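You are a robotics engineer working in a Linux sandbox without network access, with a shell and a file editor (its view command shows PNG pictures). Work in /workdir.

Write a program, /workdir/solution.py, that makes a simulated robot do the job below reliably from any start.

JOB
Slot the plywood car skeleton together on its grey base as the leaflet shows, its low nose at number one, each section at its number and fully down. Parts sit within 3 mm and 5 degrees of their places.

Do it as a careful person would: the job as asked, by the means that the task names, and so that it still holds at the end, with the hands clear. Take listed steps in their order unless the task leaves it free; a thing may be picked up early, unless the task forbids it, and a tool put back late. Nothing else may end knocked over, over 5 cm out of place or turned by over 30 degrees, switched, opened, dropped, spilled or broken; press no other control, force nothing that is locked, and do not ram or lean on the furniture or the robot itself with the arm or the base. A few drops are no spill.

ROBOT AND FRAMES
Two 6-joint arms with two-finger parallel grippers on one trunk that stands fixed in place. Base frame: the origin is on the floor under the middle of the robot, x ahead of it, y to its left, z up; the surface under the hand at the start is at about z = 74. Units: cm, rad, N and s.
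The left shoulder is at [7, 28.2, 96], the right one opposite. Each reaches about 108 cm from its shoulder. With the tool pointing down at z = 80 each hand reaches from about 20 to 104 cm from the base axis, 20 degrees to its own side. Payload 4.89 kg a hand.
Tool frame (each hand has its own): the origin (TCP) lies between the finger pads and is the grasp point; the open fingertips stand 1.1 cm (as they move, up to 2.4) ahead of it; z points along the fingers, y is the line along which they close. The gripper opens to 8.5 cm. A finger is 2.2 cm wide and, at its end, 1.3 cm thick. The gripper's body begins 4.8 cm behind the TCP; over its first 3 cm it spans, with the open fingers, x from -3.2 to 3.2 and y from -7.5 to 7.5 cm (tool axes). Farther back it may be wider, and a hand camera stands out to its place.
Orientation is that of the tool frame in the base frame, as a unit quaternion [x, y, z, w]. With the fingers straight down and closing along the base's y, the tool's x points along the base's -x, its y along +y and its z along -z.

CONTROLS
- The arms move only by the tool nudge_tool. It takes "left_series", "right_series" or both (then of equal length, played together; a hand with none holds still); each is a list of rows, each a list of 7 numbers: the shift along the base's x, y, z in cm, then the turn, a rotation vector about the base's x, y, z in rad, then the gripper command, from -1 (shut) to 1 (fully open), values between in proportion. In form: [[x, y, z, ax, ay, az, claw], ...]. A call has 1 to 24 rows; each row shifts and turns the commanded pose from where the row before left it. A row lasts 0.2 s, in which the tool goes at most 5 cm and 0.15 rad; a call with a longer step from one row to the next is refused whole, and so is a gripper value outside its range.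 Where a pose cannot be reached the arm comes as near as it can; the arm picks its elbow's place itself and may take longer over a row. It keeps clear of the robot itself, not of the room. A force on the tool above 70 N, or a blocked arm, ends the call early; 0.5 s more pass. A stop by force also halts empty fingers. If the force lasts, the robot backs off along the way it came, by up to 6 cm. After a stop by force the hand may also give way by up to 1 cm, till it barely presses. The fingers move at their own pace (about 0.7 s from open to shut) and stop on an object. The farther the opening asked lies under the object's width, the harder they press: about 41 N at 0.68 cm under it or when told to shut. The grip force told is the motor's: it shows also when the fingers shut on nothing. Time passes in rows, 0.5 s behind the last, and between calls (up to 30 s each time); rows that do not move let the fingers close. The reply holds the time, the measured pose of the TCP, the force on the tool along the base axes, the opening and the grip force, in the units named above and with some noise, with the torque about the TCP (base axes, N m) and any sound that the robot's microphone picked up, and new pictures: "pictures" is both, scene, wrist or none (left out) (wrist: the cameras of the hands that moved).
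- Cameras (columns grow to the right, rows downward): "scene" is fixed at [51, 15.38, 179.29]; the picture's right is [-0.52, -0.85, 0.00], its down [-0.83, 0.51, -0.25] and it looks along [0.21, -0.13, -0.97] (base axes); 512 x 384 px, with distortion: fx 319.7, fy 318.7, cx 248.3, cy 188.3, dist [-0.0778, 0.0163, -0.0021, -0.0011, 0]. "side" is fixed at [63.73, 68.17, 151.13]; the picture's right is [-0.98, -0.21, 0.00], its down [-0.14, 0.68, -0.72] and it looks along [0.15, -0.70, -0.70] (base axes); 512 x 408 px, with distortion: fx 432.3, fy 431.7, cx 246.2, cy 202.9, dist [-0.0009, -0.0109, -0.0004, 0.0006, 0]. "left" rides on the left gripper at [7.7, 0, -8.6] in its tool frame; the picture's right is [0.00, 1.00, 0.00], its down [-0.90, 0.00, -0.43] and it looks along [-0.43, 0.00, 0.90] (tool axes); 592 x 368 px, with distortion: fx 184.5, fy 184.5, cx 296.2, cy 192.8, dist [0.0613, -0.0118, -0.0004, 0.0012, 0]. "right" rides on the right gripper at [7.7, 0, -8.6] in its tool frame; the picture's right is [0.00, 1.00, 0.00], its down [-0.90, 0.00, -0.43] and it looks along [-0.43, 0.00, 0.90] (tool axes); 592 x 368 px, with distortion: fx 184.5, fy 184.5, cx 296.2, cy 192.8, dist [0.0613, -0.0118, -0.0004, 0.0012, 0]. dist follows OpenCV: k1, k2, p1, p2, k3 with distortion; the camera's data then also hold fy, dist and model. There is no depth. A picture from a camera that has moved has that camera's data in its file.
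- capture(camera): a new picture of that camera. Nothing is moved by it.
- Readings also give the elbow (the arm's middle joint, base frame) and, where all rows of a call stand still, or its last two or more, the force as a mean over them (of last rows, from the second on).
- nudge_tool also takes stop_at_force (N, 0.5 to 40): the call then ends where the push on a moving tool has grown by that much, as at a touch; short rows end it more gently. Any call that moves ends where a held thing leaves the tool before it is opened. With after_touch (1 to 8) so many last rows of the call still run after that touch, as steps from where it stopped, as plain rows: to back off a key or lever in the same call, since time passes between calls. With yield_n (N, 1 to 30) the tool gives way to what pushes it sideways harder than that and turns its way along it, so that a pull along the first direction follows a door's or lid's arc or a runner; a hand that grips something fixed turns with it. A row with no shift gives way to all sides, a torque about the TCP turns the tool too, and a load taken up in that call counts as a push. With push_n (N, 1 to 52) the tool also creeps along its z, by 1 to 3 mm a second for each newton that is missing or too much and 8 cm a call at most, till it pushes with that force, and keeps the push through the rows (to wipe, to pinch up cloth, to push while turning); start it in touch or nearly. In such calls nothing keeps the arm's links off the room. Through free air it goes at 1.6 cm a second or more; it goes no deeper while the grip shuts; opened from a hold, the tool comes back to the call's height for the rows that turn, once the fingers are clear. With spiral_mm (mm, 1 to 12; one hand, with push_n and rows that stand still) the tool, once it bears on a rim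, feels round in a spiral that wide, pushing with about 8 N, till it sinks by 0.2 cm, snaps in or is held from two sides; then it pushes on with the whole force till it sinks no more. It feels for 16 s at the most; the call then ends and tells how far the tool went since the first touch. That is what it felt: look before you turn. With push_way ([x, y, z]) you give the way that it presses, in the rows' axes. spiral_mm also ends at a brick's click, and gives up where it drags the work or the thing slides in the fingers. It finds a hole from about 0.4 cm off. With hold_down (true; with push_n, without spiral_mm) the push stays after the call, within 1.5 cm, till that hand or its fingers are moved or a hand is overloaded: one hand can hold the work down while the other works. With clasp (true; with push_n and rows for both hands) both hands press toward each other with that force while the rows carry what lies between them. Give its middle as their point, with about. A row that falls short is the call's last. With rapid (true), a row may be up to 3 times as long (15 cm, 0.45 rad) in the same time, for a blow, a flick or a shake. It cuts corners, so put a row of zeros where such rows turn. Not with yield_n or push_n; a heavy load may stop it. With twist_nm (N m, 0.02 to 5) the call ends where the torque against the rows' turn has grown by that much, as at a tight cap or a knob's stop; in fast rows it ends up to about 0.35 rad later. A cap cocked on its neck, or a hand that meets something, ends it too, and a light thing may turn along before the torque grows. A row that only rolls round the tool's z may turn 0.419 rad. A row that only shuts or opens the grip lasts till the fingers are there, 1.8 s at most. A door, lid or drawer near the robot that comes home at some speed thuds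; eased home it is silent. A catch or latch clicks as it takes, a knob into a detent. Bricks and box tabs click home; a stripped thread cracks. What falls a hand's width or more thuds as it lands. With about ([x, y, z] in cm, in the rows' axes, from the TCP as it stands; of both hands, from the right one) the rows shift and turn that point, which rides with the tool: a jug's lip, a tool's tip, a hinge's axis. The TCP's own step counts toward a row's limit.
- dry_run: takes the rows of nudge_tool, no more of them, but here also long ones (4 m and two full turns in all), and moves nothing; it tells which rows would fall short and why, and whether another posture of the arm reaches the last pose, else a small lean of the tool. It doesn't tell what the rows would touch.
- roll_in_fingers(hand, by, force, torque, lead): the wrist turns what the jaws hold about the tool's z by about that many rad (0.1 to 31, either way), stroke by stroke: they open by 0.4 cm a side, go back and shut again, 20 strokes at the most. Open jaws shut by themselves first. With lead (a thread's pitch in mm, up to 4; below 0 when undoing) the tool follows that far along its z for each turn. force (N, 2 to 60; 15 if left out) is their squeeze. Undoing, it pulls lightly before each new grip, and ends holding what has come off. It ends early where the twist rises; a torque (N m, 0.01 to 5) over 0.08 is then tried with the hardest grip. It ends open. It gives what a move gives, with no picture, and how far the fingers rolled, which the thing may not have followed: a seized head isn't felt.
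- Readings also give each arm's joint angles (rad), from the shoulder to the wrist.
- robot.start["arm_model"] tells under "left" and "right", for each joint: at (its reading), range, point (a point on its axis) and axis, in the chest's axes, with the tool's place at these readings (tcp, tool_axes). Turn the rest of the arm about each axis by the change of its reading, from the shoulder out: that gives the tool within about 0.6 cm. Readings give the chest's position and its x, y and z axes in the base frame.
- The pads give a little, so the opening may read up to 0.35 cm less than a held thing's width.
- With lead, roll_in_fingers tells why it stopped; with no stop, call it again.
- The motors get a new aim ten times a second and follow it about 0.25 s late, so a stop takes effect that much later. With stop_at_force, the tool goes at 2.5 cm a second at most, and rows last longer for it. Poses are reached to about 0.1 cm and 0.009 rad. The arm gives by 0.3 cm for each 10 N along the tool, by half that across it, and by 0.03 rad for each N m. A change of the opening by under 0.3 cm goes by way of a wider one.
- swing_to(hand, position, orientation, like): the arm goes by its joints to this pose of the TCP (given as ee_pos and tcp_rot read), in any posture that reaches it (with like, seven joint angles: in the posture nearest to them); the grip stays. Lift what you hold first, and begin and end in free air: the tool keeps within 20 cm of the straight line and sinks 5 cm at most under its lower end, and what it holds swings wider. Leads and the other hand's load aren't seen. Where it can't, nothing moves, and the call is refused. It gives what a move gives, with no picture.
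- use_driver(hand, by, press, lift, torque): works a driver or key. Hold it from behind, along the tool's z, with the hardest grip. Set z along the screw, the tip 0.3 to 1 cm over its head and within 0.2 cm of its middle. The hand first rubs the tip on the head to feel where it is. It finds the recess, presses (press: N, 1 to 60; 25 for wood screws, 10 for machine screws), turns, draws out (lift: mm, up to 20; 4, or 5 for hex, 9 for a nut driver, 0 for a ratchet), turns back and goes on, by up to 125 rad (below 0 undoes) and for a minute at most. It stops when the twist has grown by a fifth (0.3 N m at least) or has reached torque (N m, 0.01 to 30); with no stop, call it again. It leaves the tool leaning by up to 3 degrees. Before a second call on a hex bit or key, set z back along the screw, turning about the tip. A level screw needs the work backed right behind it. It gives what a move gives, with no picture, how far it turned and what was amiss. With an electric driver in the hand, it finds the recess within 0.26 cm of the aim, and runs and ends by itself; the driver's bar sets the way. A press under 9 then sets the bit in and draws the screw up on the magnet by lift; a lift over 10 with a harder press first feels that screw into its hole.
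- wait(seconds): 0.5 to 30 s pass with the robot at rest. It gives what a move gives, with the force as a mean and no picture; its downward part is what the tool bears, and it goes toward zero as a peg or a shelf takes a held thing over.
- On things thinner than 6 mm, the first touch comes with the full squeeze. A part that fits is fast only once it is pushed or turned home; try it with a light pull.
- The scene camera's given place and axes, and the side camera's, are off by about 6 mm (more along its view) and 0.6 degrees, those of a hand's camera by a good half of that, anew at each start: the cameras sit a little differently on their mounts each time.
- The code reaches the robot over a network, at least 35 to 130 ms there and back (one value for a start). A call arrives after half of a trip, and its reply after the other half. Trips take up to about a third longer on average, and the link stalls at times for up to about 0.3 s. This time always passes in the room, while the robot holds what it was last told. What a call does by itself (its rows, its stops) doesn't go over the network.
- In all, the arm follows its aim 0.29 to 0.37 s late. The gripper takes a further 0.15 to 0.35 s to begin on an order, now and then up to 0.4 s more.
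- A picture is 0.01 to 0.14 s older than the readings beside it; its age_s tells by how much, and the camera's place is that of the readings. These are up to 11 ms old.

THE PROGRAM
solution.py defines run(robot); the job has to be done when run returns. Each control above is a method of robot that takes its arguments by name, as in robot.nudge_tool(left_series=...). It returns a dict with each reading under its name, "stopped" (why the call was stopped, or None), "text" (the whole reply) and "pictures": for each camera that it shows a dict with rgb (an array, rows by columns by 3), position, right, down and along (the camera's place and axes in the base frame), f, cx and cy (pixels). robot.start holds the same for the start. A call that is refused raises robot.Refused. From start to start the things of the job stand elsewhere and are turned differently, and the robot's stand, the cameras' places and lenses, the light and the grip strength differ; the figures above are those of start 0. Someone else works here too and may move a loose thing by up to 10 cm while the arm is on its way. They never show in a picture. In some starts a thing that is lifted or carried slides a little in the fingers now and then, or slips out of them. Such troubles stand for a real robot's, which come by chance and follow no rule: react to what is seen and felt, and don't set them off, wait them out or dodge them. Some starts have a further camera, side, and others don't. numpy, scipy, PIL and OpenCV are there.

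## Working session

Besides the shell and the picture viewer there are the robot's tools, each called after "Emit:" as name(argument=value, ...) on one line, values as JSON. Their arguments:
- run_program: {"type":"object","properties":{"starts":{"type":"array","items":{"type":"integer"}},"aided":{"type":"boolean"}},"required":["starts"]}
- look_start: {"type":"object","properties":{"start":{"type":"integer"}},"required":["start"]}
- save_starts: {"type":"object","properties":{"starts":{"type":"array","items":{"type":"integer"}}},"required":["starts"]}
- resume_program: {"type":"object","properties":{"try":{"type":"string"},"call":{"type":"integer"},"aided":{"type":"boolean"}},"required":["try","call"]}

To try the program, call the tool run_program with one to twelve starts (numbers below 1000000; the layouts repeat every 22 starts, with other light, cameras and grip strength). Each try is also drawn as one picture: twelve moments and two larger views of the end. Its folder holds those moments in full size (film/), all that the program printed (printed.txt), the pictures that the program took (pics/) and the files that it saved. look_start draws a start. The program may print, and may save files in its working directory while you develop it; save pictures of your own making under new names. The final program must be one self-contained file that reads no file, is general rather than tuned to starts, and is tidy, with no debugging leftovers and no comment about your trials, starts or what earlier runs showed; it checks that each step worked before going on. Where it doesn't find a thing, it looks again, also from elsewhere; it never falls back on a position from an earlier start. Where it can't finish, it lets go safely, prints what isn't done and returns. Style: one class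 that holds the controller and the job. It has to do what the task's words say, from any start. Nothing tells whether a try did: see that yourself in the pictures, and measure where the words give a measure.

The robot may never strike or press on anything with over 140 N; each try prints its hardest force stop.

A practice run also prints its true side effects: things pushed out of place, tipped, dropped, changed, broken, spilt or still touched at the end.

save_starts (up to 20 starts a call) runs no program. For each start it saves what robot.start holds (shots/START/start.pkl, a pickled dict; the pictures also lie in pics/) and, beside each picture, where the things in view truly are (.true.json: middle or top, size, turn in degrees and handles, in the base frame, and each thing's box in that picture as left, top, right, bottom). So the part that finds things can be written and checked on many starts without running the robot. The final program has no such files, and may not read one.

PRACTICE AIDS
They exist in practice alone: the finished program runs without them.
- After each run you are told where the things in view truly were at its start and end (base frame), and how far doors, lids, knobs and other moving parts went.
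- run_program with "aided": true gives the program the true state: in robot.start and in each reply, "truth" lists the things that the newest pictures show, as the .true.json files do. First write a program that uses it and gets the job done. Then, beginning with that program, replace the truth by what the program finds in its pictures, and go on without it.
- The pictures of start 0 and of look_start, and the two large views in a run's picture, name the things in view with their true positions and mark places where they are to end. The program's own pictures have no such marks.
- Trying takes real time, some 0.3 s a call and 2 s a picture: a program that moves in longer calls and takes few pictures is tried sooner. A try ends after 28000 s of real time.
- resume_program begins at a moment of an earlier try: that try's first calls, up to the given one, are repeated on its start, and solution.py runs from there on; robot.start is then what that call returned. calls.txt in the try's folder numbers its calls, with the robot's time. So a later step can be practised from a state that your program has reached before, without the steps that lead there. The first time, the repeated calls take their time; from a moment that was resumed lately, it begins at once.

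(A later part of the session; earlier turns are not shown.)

Emit:
run_program(starts=[2,3,4,5,8,12,13,14,15,16,17,18])

```text
start 2: the program ran to its end; ended at 405 s after 193 calls; force stops 0; side effects: none; picture: runs/020_start2/film.png
truly, at the start (base frame, cm): wooden wheel disc middle [68.1, -35.6, 76.7], turned -170.0 degrees; wooden wheel disc middle [94.1, -24.2, 77.5], turned -50.0 degrees; wooden wheel disc middle [86.4, -35.2, 76.7], turned 90.0 degrees; wooden wheel disc middle [61.9, -35.9, 76.7], turned 65.0 degrees; plywood side profile middle [87.1, 0.5, 80.7], turned -90.0 degrees; plywood side profile middle [92.6, 0.5, 80.7], turned -90.0 degrees; plywood section middle [69.7, 29.5, 77.6], turned -90.0 degrees; plywood section middle [79.1, 29.5, 78.1], turned -90.0 degrees; plywood section middle [93.2, 29.5, 79.4], turned -90.0 degrees; plywood section middle [83.8, 29.5, 80.1], turned -90.0 degrees; plywood section middle [88.5, 29.5, 79.9], turned -90.0 degrees; plywood section middle [74.4, 29.5, 79.5], turned -90.0 degrees; plywood section middle [65.0, 29.5, 78.7], turned -90.0 degrees; grey skeleton base middle [72.0, 0.5, 76.7], turned -90.0 degrees; skeleton project board middle [79.1, 4.0, 75.7], turned -90.0 degrees
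truly, at the end (base frame, cm): wooden wheel disc middle [68.1, -35.6, 76.7], turned -170.0 degrees; wooden wheel disc middle [94.1, -24.2, 77.5], turned -50.0 degrees; wooden wheel disc middle [86.4, -35.2, 76.7], turned 90.0 degrees; wooden wheel disc middle [61.9, -35.9, 76.7], turned 65.0 degrees; plywood side profile middle [76.0, 0.5, 81.9], turned -90.0 degrees; plywood side profile middle [69.9, 0.6, 81.9], turned -90.0 degrees; plywood section middle [69.7, 29.5, 77.6], turned -90.0 degrees; plywood section middle [79.1, 29.5, 78.1], turned -90.0 degrees; plywood section middle [93.2, 29.5, 79.4], turned -90.0 degrees; plywood section middle [83.8, 29.5, 80.1], turned -90.0 degrees; plywood section middle [88.5, 29.5, 79.9], turned -90.0 degrees; plywood section middle [74.4, 29.5, 79.5], turned -90.0 degrees; plywood section middle [65.0, 29.5, 78.7], turned -90.0 degrees
calls | 193 | time | 404.4 | place_plate ('it slipped out of the fingers') | place_plate ('it slipped out of the fingers')

start 3: the program ran to its end; ended at 748 s after 341 calls; force stops 0; side effects: none; picture: runs/020_start3/film.png
truly, at the start (base frame, cm): wooden wheel disc middle [64.4, -44.8, 76.7], turned 24.0 degrees; wooden wheel disc middle [94.3, -33.0, 77.5], turned -99.0 degrees; wooden wheel disc middle [100.5, -11.3, 76.7], turned -120.0 degrees; wooden wheel disc middle [78.0, -32.2, 77.5], turned -151.0 degrees; plywood side profile middle [87.1, -9.5, 80.7], turned -90.0 degrees; plywood side profile middle [92.6, -9.5, 80.7], turned -90.0 degrees; plywood section middle [69.7, 19.5, 77.6], turned -90.0 degrees; plywood section middle [79.1, 19.5, 78.1], turned -90.0 degrees; plywood section middle [93.2, 19.5, 79.4], turned -90.0 degrees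; plywood section middle [83.8, 19.5, 80.1], turned -90.0 degrees; plywood section middle [88.5, 19.5, 79.9], turned -90.0 degrees; plywood section middle [74.4, 19.5, 79.5], turned -90.0 degrees; plywood section middle [65.0, 19.5, 78.7], turned -90.0 degrees; grey skeleton base middle [72.0, -9.5, 76.7], turned -90.0 degrees; skeleton project board middle [79.1, -6.0, 75.7], turned -90.0 degrees
truly, at the end (base frame, cm): wooden wheel disc middle [64.4, -44.8, 76.7], turned 24.0 degrees; wooden wheel disc middle [94.3, -33.0, 77.5], turned -99.0 degrees; wooden wheel disc middle [100.5, -11.3, 76.7], turned -120.0 degrees; wooden wheel disc middle [78.1, -32.2, 77.5], turned -151.0 degrees; plywood side profile middle [75.9, -9.5, 81.9], turned -90.0 degrees; plywood side profile middle [83.4, -9.1, 77.4], turned -90.0 degrees; plywood section middle [69.7, 19.5, 77.6], turned -90.0 degrees; plywood section middle [79.1, 19.5, 78.1], turned -90.0 degrees; plywood section middle [93.2, 19.5, 79.4], turned -90.0 degrees; plywood section middle [83.8, 19.5, 80.1], turned -90.0 degrees; plywood section middle [88.5, 19.5, 79.9], turned -90.0 degrees; plywood section middle [74.4, 19.5, 79.5], turned -90.0 degrees; plywood section middle [65.0, 19.5, 78.7], turned -90.0 degrees
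Not done: the near side profile is not in place. Last try: the fingers cannot get at it.
calls | 341 | time | 747.9 | place_plate ('it slipped out of the fingers') | place_plate ('it slipped out of the fingers') | place_plate ('the fingers cannot get at it') | place_plate ('the fingers cannot get at it') | place_plate ('the fingers cannot get at it') | place_plate ('the fingers cannot get at it') | place_plate ('the fingers cannot get at it') | place_plate ('the fingers cannot get at it') | place_plate ('the fingers cannot get at it')

start 4: the program ran to its end; ended at 406 s after 207 calls; force stops 0; side effects: none; picture: runs/020_start4/film.png
truly, at the start (base frame, cm): wooden wheel disc middle [88.7, -17.2, 77.5], turned -45.0 degrees; wooden wheel disc middle [95.5, -18.6, 77.5], turned -139.0 degrees; wooden wheel disc middle [73.7, -24.8, 76.7], turned -156.0 degrees; wooden wheel disc middle [72.9, -12.4, 77.5], turned 13.0 degrees; plywood side profile middle [87.1, 10.5, 80.7], turned -90.0 degrees; plywood side profile middle [92.6, 10.5, 80.7], turned -90.0 degrees; plywood section middle [69.7, 39.5, 77.6], turned -90.0 degrees; plywood section middle [79.1, 39.5, 78.1], turned -90.0 degrees; plywood section middle [93.2, 39.5, 79.4], turned -90.0 degrees; plywood section middle [83.8, 39.5, 80.1], turned -90.0 degrees; plywood section middle [88.5, 39.5, 79.9], turned -90.0 degrees; plywood section middle [74.4, 39.5, 79.5], turned -90.0 degrees; plywood section middle [65.0, 39.5, 78.7], turned -90.0 degrees; grey skeleton base middle [72.0, 10.5, 76.7], turned -90.0 degrees
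truly, at the end (base frame, cm): wooden wheel disc middle [88.7, -17.2, 77.5], turned -45.0 degrees; wooden wheel disc middle [95.5, -18.6, 77.5], turned -139.0 degrees; wooden wheel disc middle [73.7, -24.8, 76.7], turned -156.0 degrees; wooden wheel disc middle [72.9, -12.4, 77.5], turned 13.0 degrees; plywood side profile middle [75.9, 10.5, 81.9], turned -90.0 degrees; plywood side profile middle [69.9, 10.5, 81.9], turned -90.0 degrees; plywood section middle [69.7, 39.5, 77.6], turned -90.0 degrees; plywood section middle [79.1, 39.5, 78.1], turned -90.0 degrees; plywood section middle [93.2, 39.5, 79.4], turned -90.0 degrees; plywood section middle [83.8, 39.5, 80.1], turned -90.0 degrees; plywood section middle [88.5, 39.5, 79.9], turned -90.0 degrees; plywood section middle [74.4, 39.5, 79.5], turned -90.0 degrees; plywood section middle [65.0, 39.5, 78.7], turned -90.0 degrees
calls | 207 | time | 406.3 | place_plate ('it slipped out of the fingers') | place_plate ('it slipped out of the fingers')

start 5: the program ran to its end; ended at 456 s after 204 calls; force stops 0; side effects: none; picture: runs/020_start5/film.png
truly, at the start (base frame, cm): wooden wheel disc middle [64.1, -35.1, 76.7], turned 119.0 degrees; wooden wheel disc middle [94.7, -27.3, 77.5], turned 9.0 degrees; wooden wheel disc middle [83.8, -35.9, 76.7], turned -117.0 degrees; wooden wheel disc middle [88.0, -29.0, 77.5], turned 50.0 degrees; plywood side profile middle [87.1, 0.5, 80.7], turned -90.0 degrees; plywood side profile middle [92.6, 0.5, 80.7], turned -90.0 degrees; plywood section middle [69.7, 29.5, 77.6], turned -90.0 degrees; plywood section middle [79.1, 29.5, 78.1], turned -90.0 degrees; plywood section middle [93.2, 29.5, 79.4], turned -90.0 degrees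; plywood section middle [83.8, 29.5, 80.1], turned -90.0 degrees; plywood section middle [88.5, 29.5, 79.9], turned -90.0 degrees; plywood section middle [74.4, 29.5, 79.5], turned -90.0 degrees; plywood section middle [65.0, 29.5, 78.7], turned -90.0 degrees; grey skeleton base middle [72.0, 0.5, 76.7], turned -90.0 degrees; skeleton project board middle [79.1, 4.0, 75.7], turned -90.0 degrees
truly, at the end (base frame, cm): wooden wheel disc middle [64.1, -35.1, 76.7], turned 119.0 degrees; wooden wheel disc middle [94.7, -27.3, 77.5], turned 9.0 degrees; wooden wheel disc middle [83.8, -35.9, 76.7], turned -117.0 degrees; wooden wheel disc middle [88.0, -29.0, 77.5], turned 50.0 degrees; plywood side profile middle [75.9, 0.4, 81.9], turned -90.0 degrees; plywood side profile middle [69.9, 0.4, 81.9], turned -90.0 degrees; plywood section middle [69.7, 29.5, 77.6], turned -90.0 degrees; plywood section middle [79.1, 29.5, 78.1], turned -90.0 degrees; plywood section middle [93.2, 29.5, 79.4], turned -90.0 degrees; plywood section middle [83.8, 29.5, 80.1], turned -90.0 degrees; plywood section middle [88.5, 29.5, 79.9], turned -90.0 degrees; plywood section middle [74.4, 29.5, 79.5], turned -90.0 degrees; plywood section middle [65.0, 29.5, 78.7], turned -90.0 degrees
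calls | 204 | time | 455.5 | place_plate ('it slipped out of the fingers') | place_plate ('it slipped out of the fingers')

start 8: the program ran to its end; ended at 616 s after 264 calls; force stops 0; side effects: none; picture: runs/020_start8/film.png
truly, at the start (base frame, cm): wooden wheel disc middle [60.0, -32.6, 76.7], turned -78.0 degrees; wooden wheel disc middle [79.3, -33.7, 77.5], turned -4.0 degrees; wooden wheel disc middle [102.3, -24.8, 74.7], turned -106.0 degrees; wooden wheel disc middle [90.1, 1.2, 77.5], turned -92.0 degrees; plywood side profile middle [87.1, -4.5, 80.7], turned -90.0 degrees; plywood side profile middle [92.6, -4.5, 80.7], turned -90.0 degrees; plywood section middle [69.7, 24.5, 77.6], turned -90.0 degrees; plywood section middle [79.1, 24.5, 78.1], turned -90.0 degrees; plywood section middle [93.2, 24.5, 79.4], turned -90.0 degrees; plywood section middle [83.8, 24.5, 80.1], turned -90.0 degrees; plywood section middle [88.5, 24.5, 79.9], turned -90.0 degrees; plywood section middle [74.4, 24.5, 79.5], turned -90.0 degrees; plywood section middle [65.0, 24.5, 78.7], turned -90.0 degrees; grey skeleton base middle [72.0, -4.5, 76.7], turned -90.0 degrees; skeleton project board middle [79.1, -1.0, 75.7], turned -90.0 degrees
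truly, at the end (base frame, cm): wooden wheel disc middle [60.0, -32.6, 76.7], turned -78.0 degrees; wooden wheel disc middle [79.3, -33.7, 77.5], turned -4.0 degrees; wooden wheel disc middle [102.3, -24.8, 74.7], turned -106.0 degrees; wooden wheel disc middle [90.1, 1.2, 77.5], turned -92.0 degrees; plywood side profile middle [75.9, -4.6, 81.9], turned -90.0 degrees; plywood side profile middle [69.9, -4.5, 81.9], turned -90.0 degrees; plywood section middle [69.7, 24.5, 77.6], turned -90.0 degrees; plywood section middle [79.1, 24.5, 78.1], turned -90.0 degrees; plywood section middle [93.2, 24.5, 79.4], turned -90.0 degrees; plywood section middle [83.8, 24.5, 80.1], turned -90.0 degrees; plywood section middle [88.5, 24.5, 79.9], turned -90.0 degrees; plywood section middle [74.4, 24.5, 79.5], turned -90.0 degrees; plywood section middle [65.0, 24.5, 78.7], turned -90.0 degrees
calls | 264 | time | 615.8 | place_plate ('it slipped out of the fingers') | place_plate ('it slipped out of the fingers') | place_plate ('it slipped out of the fingers') | place_plate ('it does not sit in its place')

start 12: the program ran to its end; ended at 1524 s after 563 calls; force stops 0; side effects: none; picture: runs/020_start12/film.png
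truly, at the start (base frame, cm): wooden wheel disc middle [92.3, -35.6, 76.7], turned 1.0 degrees; wooden wheel disc middle [82.3, -14.8, 77.5], turned 103.0 degrees; wooden wheel disc middle [93.9, -29.1, 77.5], turned 46.0 degrees; wooden wheel disc middle [71.1, -35.3, 76.7], turned 49.0 degrees; plywood side profile middle [87.1, 0.5, 80.7], turned -90.0 degrees; plywood side profile middle [92.6, 0.5, 80.7], turned -90.0 degrees; plywood section middle [69.7, 29.5, 77.6], turned -90.0 degrees; plywood section middle [79.1, 29.5, 78.1], turned -90.0 degrees; plywood section middle [93.2, 29.5, 79.4], turned -90.0 degrees; plywood section middle [83.8, 29.5, 80.1], turned -90.0 degrees; plywood section middle [88.5, 29.5, 79.9], turned -90.0 degrees; plywood section middle [74.4, 29.5, 79.5], turned -90.0 degrees; plywood section middle [65.0, 29.5, 78.7], turned -90.0 degrees; grey skeleton base middle [72.0, 0.5, 76.7], turned -90.0 degrees; skeleton project board middle [79.1, 4.0, 75.7], turned -90.0 degrees
truly, at the end (base frame, cm): wooden wheel disc middle [92.3, -35.6, 76.7], turned 1.0 degrees; wooden wheel disc middle [82.3, -14.8, 77.5], turned 103.0 degrees; wooden wheel disc middle [93.9, -29.1, 77.5], turned 46.0 degrees; wooden wheel disc middle [71.1, -35.3, 76.7], turned 49.0 degrees; plywood side profile middle [75.8, 0.5, 81.9], turned -90.0 degrees; plywood side profile middle [76.8, 0.6, 81.9], turned -90.0 degrees; plywood section middle [69.7, 29.5, 77.6], turned -90.0 degrees; plywood section middle [79.1, 29.5, 78.1], turned -90.0 degrees; plywood section middle [93.2, 29.5, 79.4], turned -90.0 degrees; plywood section middle [83.8, 29.5, 80.1], turned -90.0 degrees; plywood section middle [88.5, 29.5, 79.9], turned -90.0 degrees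; plywood section middle [74.4, 29.5, 79.5], turned -90.0 degrees; plywood section middle [65.0, 29.5, 78.7], turned -90.0 degrees
Not done: the near side profile is not in place. Last try: the fingers cannot get at it.
calls | 563 | time | 1524.2 | place_plate ('it slipped out of the fingers') | place_plate ('it slipped out of the fingers') | place_plate ('the fingers cannot get at it') | place_plate ('the fingers cannot get at it') | place_plate ('the fingers cannot get at it') | place_plate ('the fingers cannot get at it') | place_plate ('the fingers cannot get at it') | place_plate ('the fingers cannot get at it') | place_plate ('the fingers cannot get at it')

start 13: the program ran to its end; ended at 581 s after 241 calls; force stops 0; side effects: bk spine0 on the floor; picture: runs/020_start13/film.png
truly, at the start (base frame, cm): wooden wheel disc middle [69.2, -21.1, 77.5], turned -16.0 degrees; wooden wheel disc middle [93.2, -34.6, 76.7], turned -142.0 degrees; wooden wheel disc middle [84.0, -35.3, 76.7], turned -96.0 degrees; wooden wheel disc middle [80.1, -28.5, 77.5], turned 68.0 degrees; plywood side profile middle [87.1, 0.5, 80.7], turned -90.0 degrees; plywood side profile middle [92.6, 0.5, 80.7], turned -90.0 degrees; plywood section middle [69.7, 29.5, 77.6], turned -90.0 degrees; plywood section middle [79.1, 29.5, 78.1], turned -90.0 degrees; plywood section middle [93.2, 29.5, 79.4], turned -90.0 degrees; plywood section middle [83.8, 29.5, 80.1], turned -90.0 degrees; plywood section middle [88.5, 29.5, 79.9], turned -90.0 degrees; plywood section middle [74.4, 29.5, 79.5], turned -90.0 degrees; plywood section middle [65.0, 29.5, 78.7], turned -90.0 degrees; grey skeleton base middle [72.0, 0.5, 76.7], turned -90.0 degrees
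truly, at the end (base frame, cm): wooden wheel disc middle [69.2, -21.1, 77.5], turned -16.0 degrees; wooden wheel disc middle [93.2, -34.6, 76.7], turned -142.0 degrees; wooden wheel disc middle [84.0, -35.3, 76.7], turned -96.0 degrees; wooden wheel disc middle [80.1, -28.5, 77.5], turned 68.0 degrees; plywood side profile middle [59.4, -2.9, 0.2], turned -91.0 degrees; plywood side profile middle [92.6, 0.5, 80.7], turned -90.0 degrees; plywood section middle [69.7, 29.5, 77.6], turned -90.0 degrees; plywood section middle [79.1, 29.5, 78.1], turned -90.0 degrees; plywood section middle [93.2, 29.5, 79.4], turned -90.0 degrees; plywood section middle [83.8, 29.5, 80.1], turned -90.0 degrees; plywood section middle [88.5, 29.5, 79.9], turned -90.0 degrees; plywood section middle [74.4, 29.5, 79.5], turned -90.0 degrees; plywood section middle [65.0, 29.5, 78.7], turned -90.0 degrees
Not done: the far side profile is not in place. Last try: it was not found.
Not done: the near side profile is not in place.
calls | 241 | time | 580.6 | place_plate ('it slipped out of the fingers') | place_plate ('it slipped out of the fingers') | place_plate ('it slipped out of the fingers')

start 14: the program ran to its end; ended at 318 s after 169 calls; force stops 0; side effects: none; picture: runs/020_start14/film.png
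truly, at the start (base frame, cm): wooden wheel disc middle [70.2, -43.3, 76.7], turned 55.0 degrees; wooden wheel disc middle [102.6, -22.2, 76.7], turned 40.0 degrees; wooden wheel disc middle [59.8, -13.3, 76.7], turned -88.0 degrees; wooden wheel disc middle [103.0, -32.1, 76.7], turned 5.0 degrees; plywood side profile middle [87.1, -9.5, 80.7], turned -90.0 degrees; plywood side profile middle [92.6, -9.5, 80.7], turned -90.0 degrees; plywood section middle [69.7, 19.5, 77.6], turned -90.0 degrees; plywood section middle [79.1, 19.5, 78.1], turned -90.0 degrees; plywood section middle [93.2, 19.5, 79.4], turned -90.0 degrees; plywood section middle [83.8, 19.5, 80.1], turned -90.0 degrees; plywood section middle [88.5, 19.5, 79.9], turned -90.0 degrees; plywood section middle [74.4, 19.5, 79.5], turned -90.0 degrees; plywood section middle [65.0, 19.5, 78.7], turned -90.0 degrees; grey skeleton base middle [72.0, -9.5, 76.7], turned -90.0 degrees; skeleton project board middle [79.1, -6.0, 75.7], turned -90.0 degrees
truly, at the end (base frame, cm): wooden wheel disc middle [70.2, -43.3, 76.7], turned 55.0 degrees; wooden wheel disc middle [102.6, -22.2, 76.7], turned 40.0 degrees; wooden wheel disc middle [59.8, -13.3, 76.7], turned -88.0 degrees; wooden wheel disc middle [103.0, -32.1, 76.7], turned 5.0 degrees; plywood side profile middle [75.9, -9.6, 81.9], turned -90.0 degrees; plywood side profile middle [69.9, -9.5, 81.9], turned -90.0 degrees; plywood section middle [69.7, 19.5, 77.6], turned -90.0 degrees; plywood section middle [79.1, 19.5, 78.1], turned -90.0 degrees; plywood section middle [93.2, 19.5, 79.4], turned -90.0 degrees; plywood section middle [83.8, 19.5, 80.1], turned -90.0 degrees; plywood section middle [88.5, 19.5, 79.9], turned -90.0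 degrees; plywood section middle [74.4, 19.5, 79.5], turned -90.0 degrees; plywood section middle [65.0, 19.5, 78.7], turned -90.0 degrees
calls | 169 | time | 318.3 | place_plate ('it slipped out of the fingers') | place_plate ('it slipped out of the fingers')

start 15: the program ran to its end; ended at 467 s after 221 calls; force stops 0; side effects: none; picture: runs/020_start15/film.png
truly, at the start (base frame, cm): wooden wheel disc middle [81.6, -38.3, 77.5], turned 113.0 degrees; wooden wheel disc middle [63.5, -45.9, 76.7], turned -38.0 degrees; wooden wheel disc middle [98.4, -45.4, 76.7], turned 43.0 degrees; wooden wheel disc middle [72.2, -44.9, 76.7], turned -130.0 degrees; plywood side profile middle [87.1, -9.5, 80.7], turned -90.0 degrees; plywood side profile middle [92.6, -9.5, 80.7], turned -90.0 degrees; plywood section middle [69.7, 19.5, 77.6], turned -90.0 degrees; plywood section middle [79.1, 19.5, 78.1], turned -90.0 degrees; plywood section middle [93.2, 19.5, 79.4], turned -90.0 degrees; plywood section middle [83.8, 19.5, 80.1], turned -90.0 degrees; plywood section middle [88.5, 19.5, 79.9], turned -90.0 degrees; plywood section middle [74.4, 19.5, 79.5], turned -90.0 degrees; plywood section middle [65.0, 19.5, 78.7], turned -90.0 degrees; grey skeleton base middle [72.0, -9.5, 76.7], turned -90.0 degrees
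truly, at the end (base frame, cm): wooden wheel disc middle [81.6, -38.3, 77.5], turned 113.0 degrees; wooden wheel disc middle [63.5, -45.9, 76.7], turned -38.0 degrees; wooden wheel disc middle [98.4, -45.4, 76.7], turned 43.0 degrees; wooden wheel disc middle [72.2, -44.9, 76.7], turned -130.0 degrees; plywood side profile middle [75.8, -9.4, 81.9], turned -90.0 degrees; plywood side profile middle [69.8, -9.5, 81.9], turned -90.0 degrees; plywood section middle [69.7, 19.5, 77.6], turned -90.0 degrees; plywood section middle [79.1, 19.5, 78.1], turned -90.0 degrees; plywood section middle [93.2, 19.5, 79.4], turned -90.0 degrees; plywood section middle [83.8, 19.5, 80.1], turned -90.0 degrees; plywood section middle [88.5, 19.5, 79.9], turned -90.0 degrees; plywood section middle [74.4, 19.5, 79.5], turned -90.0 degrees; plywood section middle [65.0, 19.5, 78.7], turned -90.0 degrees
calls | 221 | time | 466.9 | place_plate ('it slipped out of the fingers') | place_plate ('it slipped out of the fingers') | place_plate ('it slipped out of the fingers')

start 16: the program ran to its end; ended at 397 s after 181 calls; force stops 0; side effects: none; picture: runs/020_start16/film.png
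truly, at the start (base frame, cm): wooden wheel disc middle [67.5, -29.5, 77.5], turned 29.0 degrees; wooden wheel disc middle [87.6, -35.2, 76.7], turned 143.0 degrees; wooden wheel disc middle [76.1, -22.2, 77.5], turned 33.0 degrees; wooden wheel disc middle [69.4, -22.5, 77.5], turned -145.0 degrees; plywood side profile middle [87.1, 0.5, 80.7], turned -90.0 degrees; plywood side profile middle [92.6, 0.5, 80.7], turned -90.0 degrees; plywood section middle [69.7, 29.5, 77.6], turned -90.0 degrees; plywood section middle [79.1, 29.5, 78.1], turned -90.0 degrees; plywood section middle [93.2, 29.5, 79.4], turned -90.0 degrees; plywood section middle [83.8, 29.5, 80.1], turned -90.0 degrees; plywood section middle [88.5, 29.5, 79.9], turned -90.0 degrees; plywood section middle [74.4, 29.5, 79.5], turned -90.0 degrees; plywood section middle [65.0, 29.5, 78.7], turned -90.0 degrees; grey skeleton base middle [72.0, 0.5, 76.7], turned -90.0 degrees
truly, at the end (base frame, cm): wooden wheel disc middle [67.5, -29.5, 77.5], turned 29.0 degrees; wooden wheel disc middle [87.6, -35.2, 76.7], turned 143.0 degrees; wooden wheel disc middle [76.1, -22.2, 77.5], turned 33.0 degrees; wooden wheel disc middle [69.4, -22.5, 77.5], turned -145.0 degrees; plywood side profile middle [75.8, 0.4, 81.9], turned -90.0 degrees; plywood side profile middle [69.8, 0.4, 81.9], turned -90.0 degrees; plywood section middle [69.7, 29.5, 77.6], turned -90.0 degrees; plywood section middle [79.1, 29.5, 78.1], turned -90.0 degrees; plywood section middle [93.2, 29.5, 79.4], turned -90.0 degrees; plywood section middle [83.8, 29.5, 80.1], turned -90.0 degrees; plywood section middle [88.5, 29.5, 79.9], turned -90.0 degrees; plywood section middle [74.4, 29.5, 79.5], turned -90.0 degrees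; plywood section middle [65.0, 29.5, 78.7], turned -90.0 degrees
calls | 181 | time | 396.5 | place_plate ('it slipped out of the fingers') | place_plate ('it slipped out of the fingers')

start 17: the program ran to its end; ended at 478 s after 203 calls; force stops 0; side effects: none; picture: runs/020_start17/film.png
truly, at the start (base frame, cm): wooden wheel disc middle [98.2, -29.5, 76.7], turned 116.0 degrees; wooden wheel disc middle [72.4, -40.7, 76.7], turned 0.0 degrees; wooden wheel disc middle [95.3, -39.0, 76.7], turned 100.0 degrees; wooden wheel disc middle [89.0, -40.7, 76.7], turned 120.0 degrees; plywood side profile middle [87.1, -4.5, 80.7], turned -90.0 degrees; plywood side profile middle [92.6, -4.5, 80.7], turned -90.0 degrees; plywood section middle [69.7, 24.5, 77.6], turned -90.0 degrees; plywood section middle [79.1, 24.5, 78.1], turned -90.0 degrees; plywood section middle [93.2, 24.5, 79.4], turned -90.0 degrees; plywood section middle [83.8, 24.5, 80.1], turned -90.0 degrees; plywood section middle [88.5, 24.5, 79.9], turned -90.0 degrees; plywood section middle [74.4, 24.5, 79.5], turned -90.0 degrees; plywood section middle [65.0, 24.5, 78.7], turned -90.0 degrees; grey skeleton base middle [72.0, -4.5, 76.7], turned -90.0 degrees; skeleton project board middle [79.1, -1.0, 75.7], turned -90.0 degrees
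truly, at the end (base frame, cm): wooden wheel disc middle [98.2, -29.5, 76.7], turned 116.0 degrees; wooden wheel disc middle [72.4, -40.7, 76.7], turned 0.0 degrees; wooden wheel disc middle [95.3, -39.0, 76.7], turned 100.0 degrees; wooden wheel disc middle [89.0, -40.7, 76.7], turned 120.0 degrees; plywood side profile middle [75.9, -4.5, 81.9], turned -90.0 degrees; plywood side profile middle [69.8, -4.5, 81.9], turned -90.0 degrees; plywood section middle [69.7, 24.5, 77.6], turned -90.0 degrees; plywood section middle [79.1, 24.5, 78.1], turned -90.0 degrees; plywood section middle [93.2, 24.5, 79.4], turned -90.0 degrees; plywood section middle [83.8, 24.5, 80.1], turned -90.0 degrees; plywood section middle [88.5, 24.5, 79.9], turned -90.0 degrees; plywood section middle [74.4, 24.5, 79.5], turned -90.0 degrees; plywood section middle [65.0, 24.5, 78.7], turned -90.0 degrees
calls | 203 | time | 477.9 | place_plate ('it slipped out of the fingers') | place_plate ('it slipped out of the fingers')

start 18: the program ran to its end; ended at 414 s after 197 calls; force stops 0; side effects: none; picture: runs/020_start18/film.png
truly, at the start (base frame, cm): wooden wheel disc middle [83.8, -8.5, 77.5], turned 84.0 degrees; wooden wheel disc middle [66.2, -29.3, 76.7], turned 134.0 degrees; wooden wheel disc middle [84.0, -15.1, 77.5], turned 7.0 degrees; wooden wheel disc middle [97.5, 9.6, 76.7], turned -98.0 degrees; plywood side profile middle [87.1, 5.5, 80.7], turned -90.0 degrees; plywood side profile middle [92.6, 5.5, 80.7], turned -90.0 degrees; plywood section middle [69.7, 34.5, 77.6], turned -90.0 degrees; plywood section middle [79.1, 34.5, 78.1], turned -90.0 degrees; plywood section middle [93.2, 34.5, 79.4], turned -90.0 degrees;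 plywood section middle [83.8, 34.5, 80.1], turned -90.0 degrees; plywood section middle [88.5, 34.5, 79.9], turned -90.0 degrees; plywood section middle [74.4, 34.5, 79.5], turned -90.0 degrees; plywood section middle [65.0, 34.5, 78.7], turned -90.0 degrees; grey skeleton base middle [72.0, 5.5, 76.7], turned -90.0 degrees; skeleton project board middle [79.1, 9.0, 75.7], turned -90.0 degrees
truly, at the end (base frame, cm): wooden wheel disc middle [86.3, -10.4, 75.5], turned 94.0 degrees; wooden wheel disc middle [66.2, -29.3, 76.7], turned 134.0 degrees; wooden wheel disc middle [84.0, -15.1, 77.5], turned 7.0 degrees; wooden wheel disc middle [97.5, 9.6, 76.7], turned -98.0 degrees; plywood side profile middle [75.9, 5.4, 81.9], turned -90.0 degrees; plywood side profile middle [69.9, 5.4, 81.9], turned -90.0 degrees; plywood section middle [69.7, 34.5, 77.6], turned -90.0 degrees; plywood section middle [79.1, 34.5, 78.1], turned -90.0 degrees; plywood section middle [93.2, 34.5, 79.4], turned -90.0 degrees; plywood section middle [83.8, 34.5, 80.1], turned -90.0 degrees; plywood section middle [88.5, 34.5, 79.9], turned -90.0 degrees; plywood section middle [74.4, 34.5, 79.5], turned -90.0 degrees; plywood section middle [65.0, 34.5, 78.7], turned -90.0 degrees
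calls | 197 | time | 413.6 | place_plate ('it slipped out of the fingers') | place_plate ('it slipped out of the fingers')
```

```bash
cd /workdir; ls; wc -l src/*
```

```text
__pycache__
mk.sh
mkdrop.sh
pics
runs
shots
solution.py
src
start0
w
  139 src/a_geo.py
  222 src/b_see.py
   82 src/c_kit.py
   51 src/collect.py
  107 src/d_wheel.py
  194 src/e_plate.py
  120 src/f_lost.py
  241 src/g_plan.py
  567 src/h_job.py
   97 src/z_dev.py
   38 src/zz_drops.txt
 1858 total
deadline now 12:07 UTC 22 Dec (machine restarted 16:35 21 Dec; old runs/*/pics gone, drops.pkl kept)
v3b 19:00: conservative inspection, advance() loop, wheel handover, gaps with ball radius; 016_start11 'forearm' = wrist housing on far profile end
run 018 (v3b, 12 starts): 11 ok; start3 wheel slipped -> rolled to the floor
```

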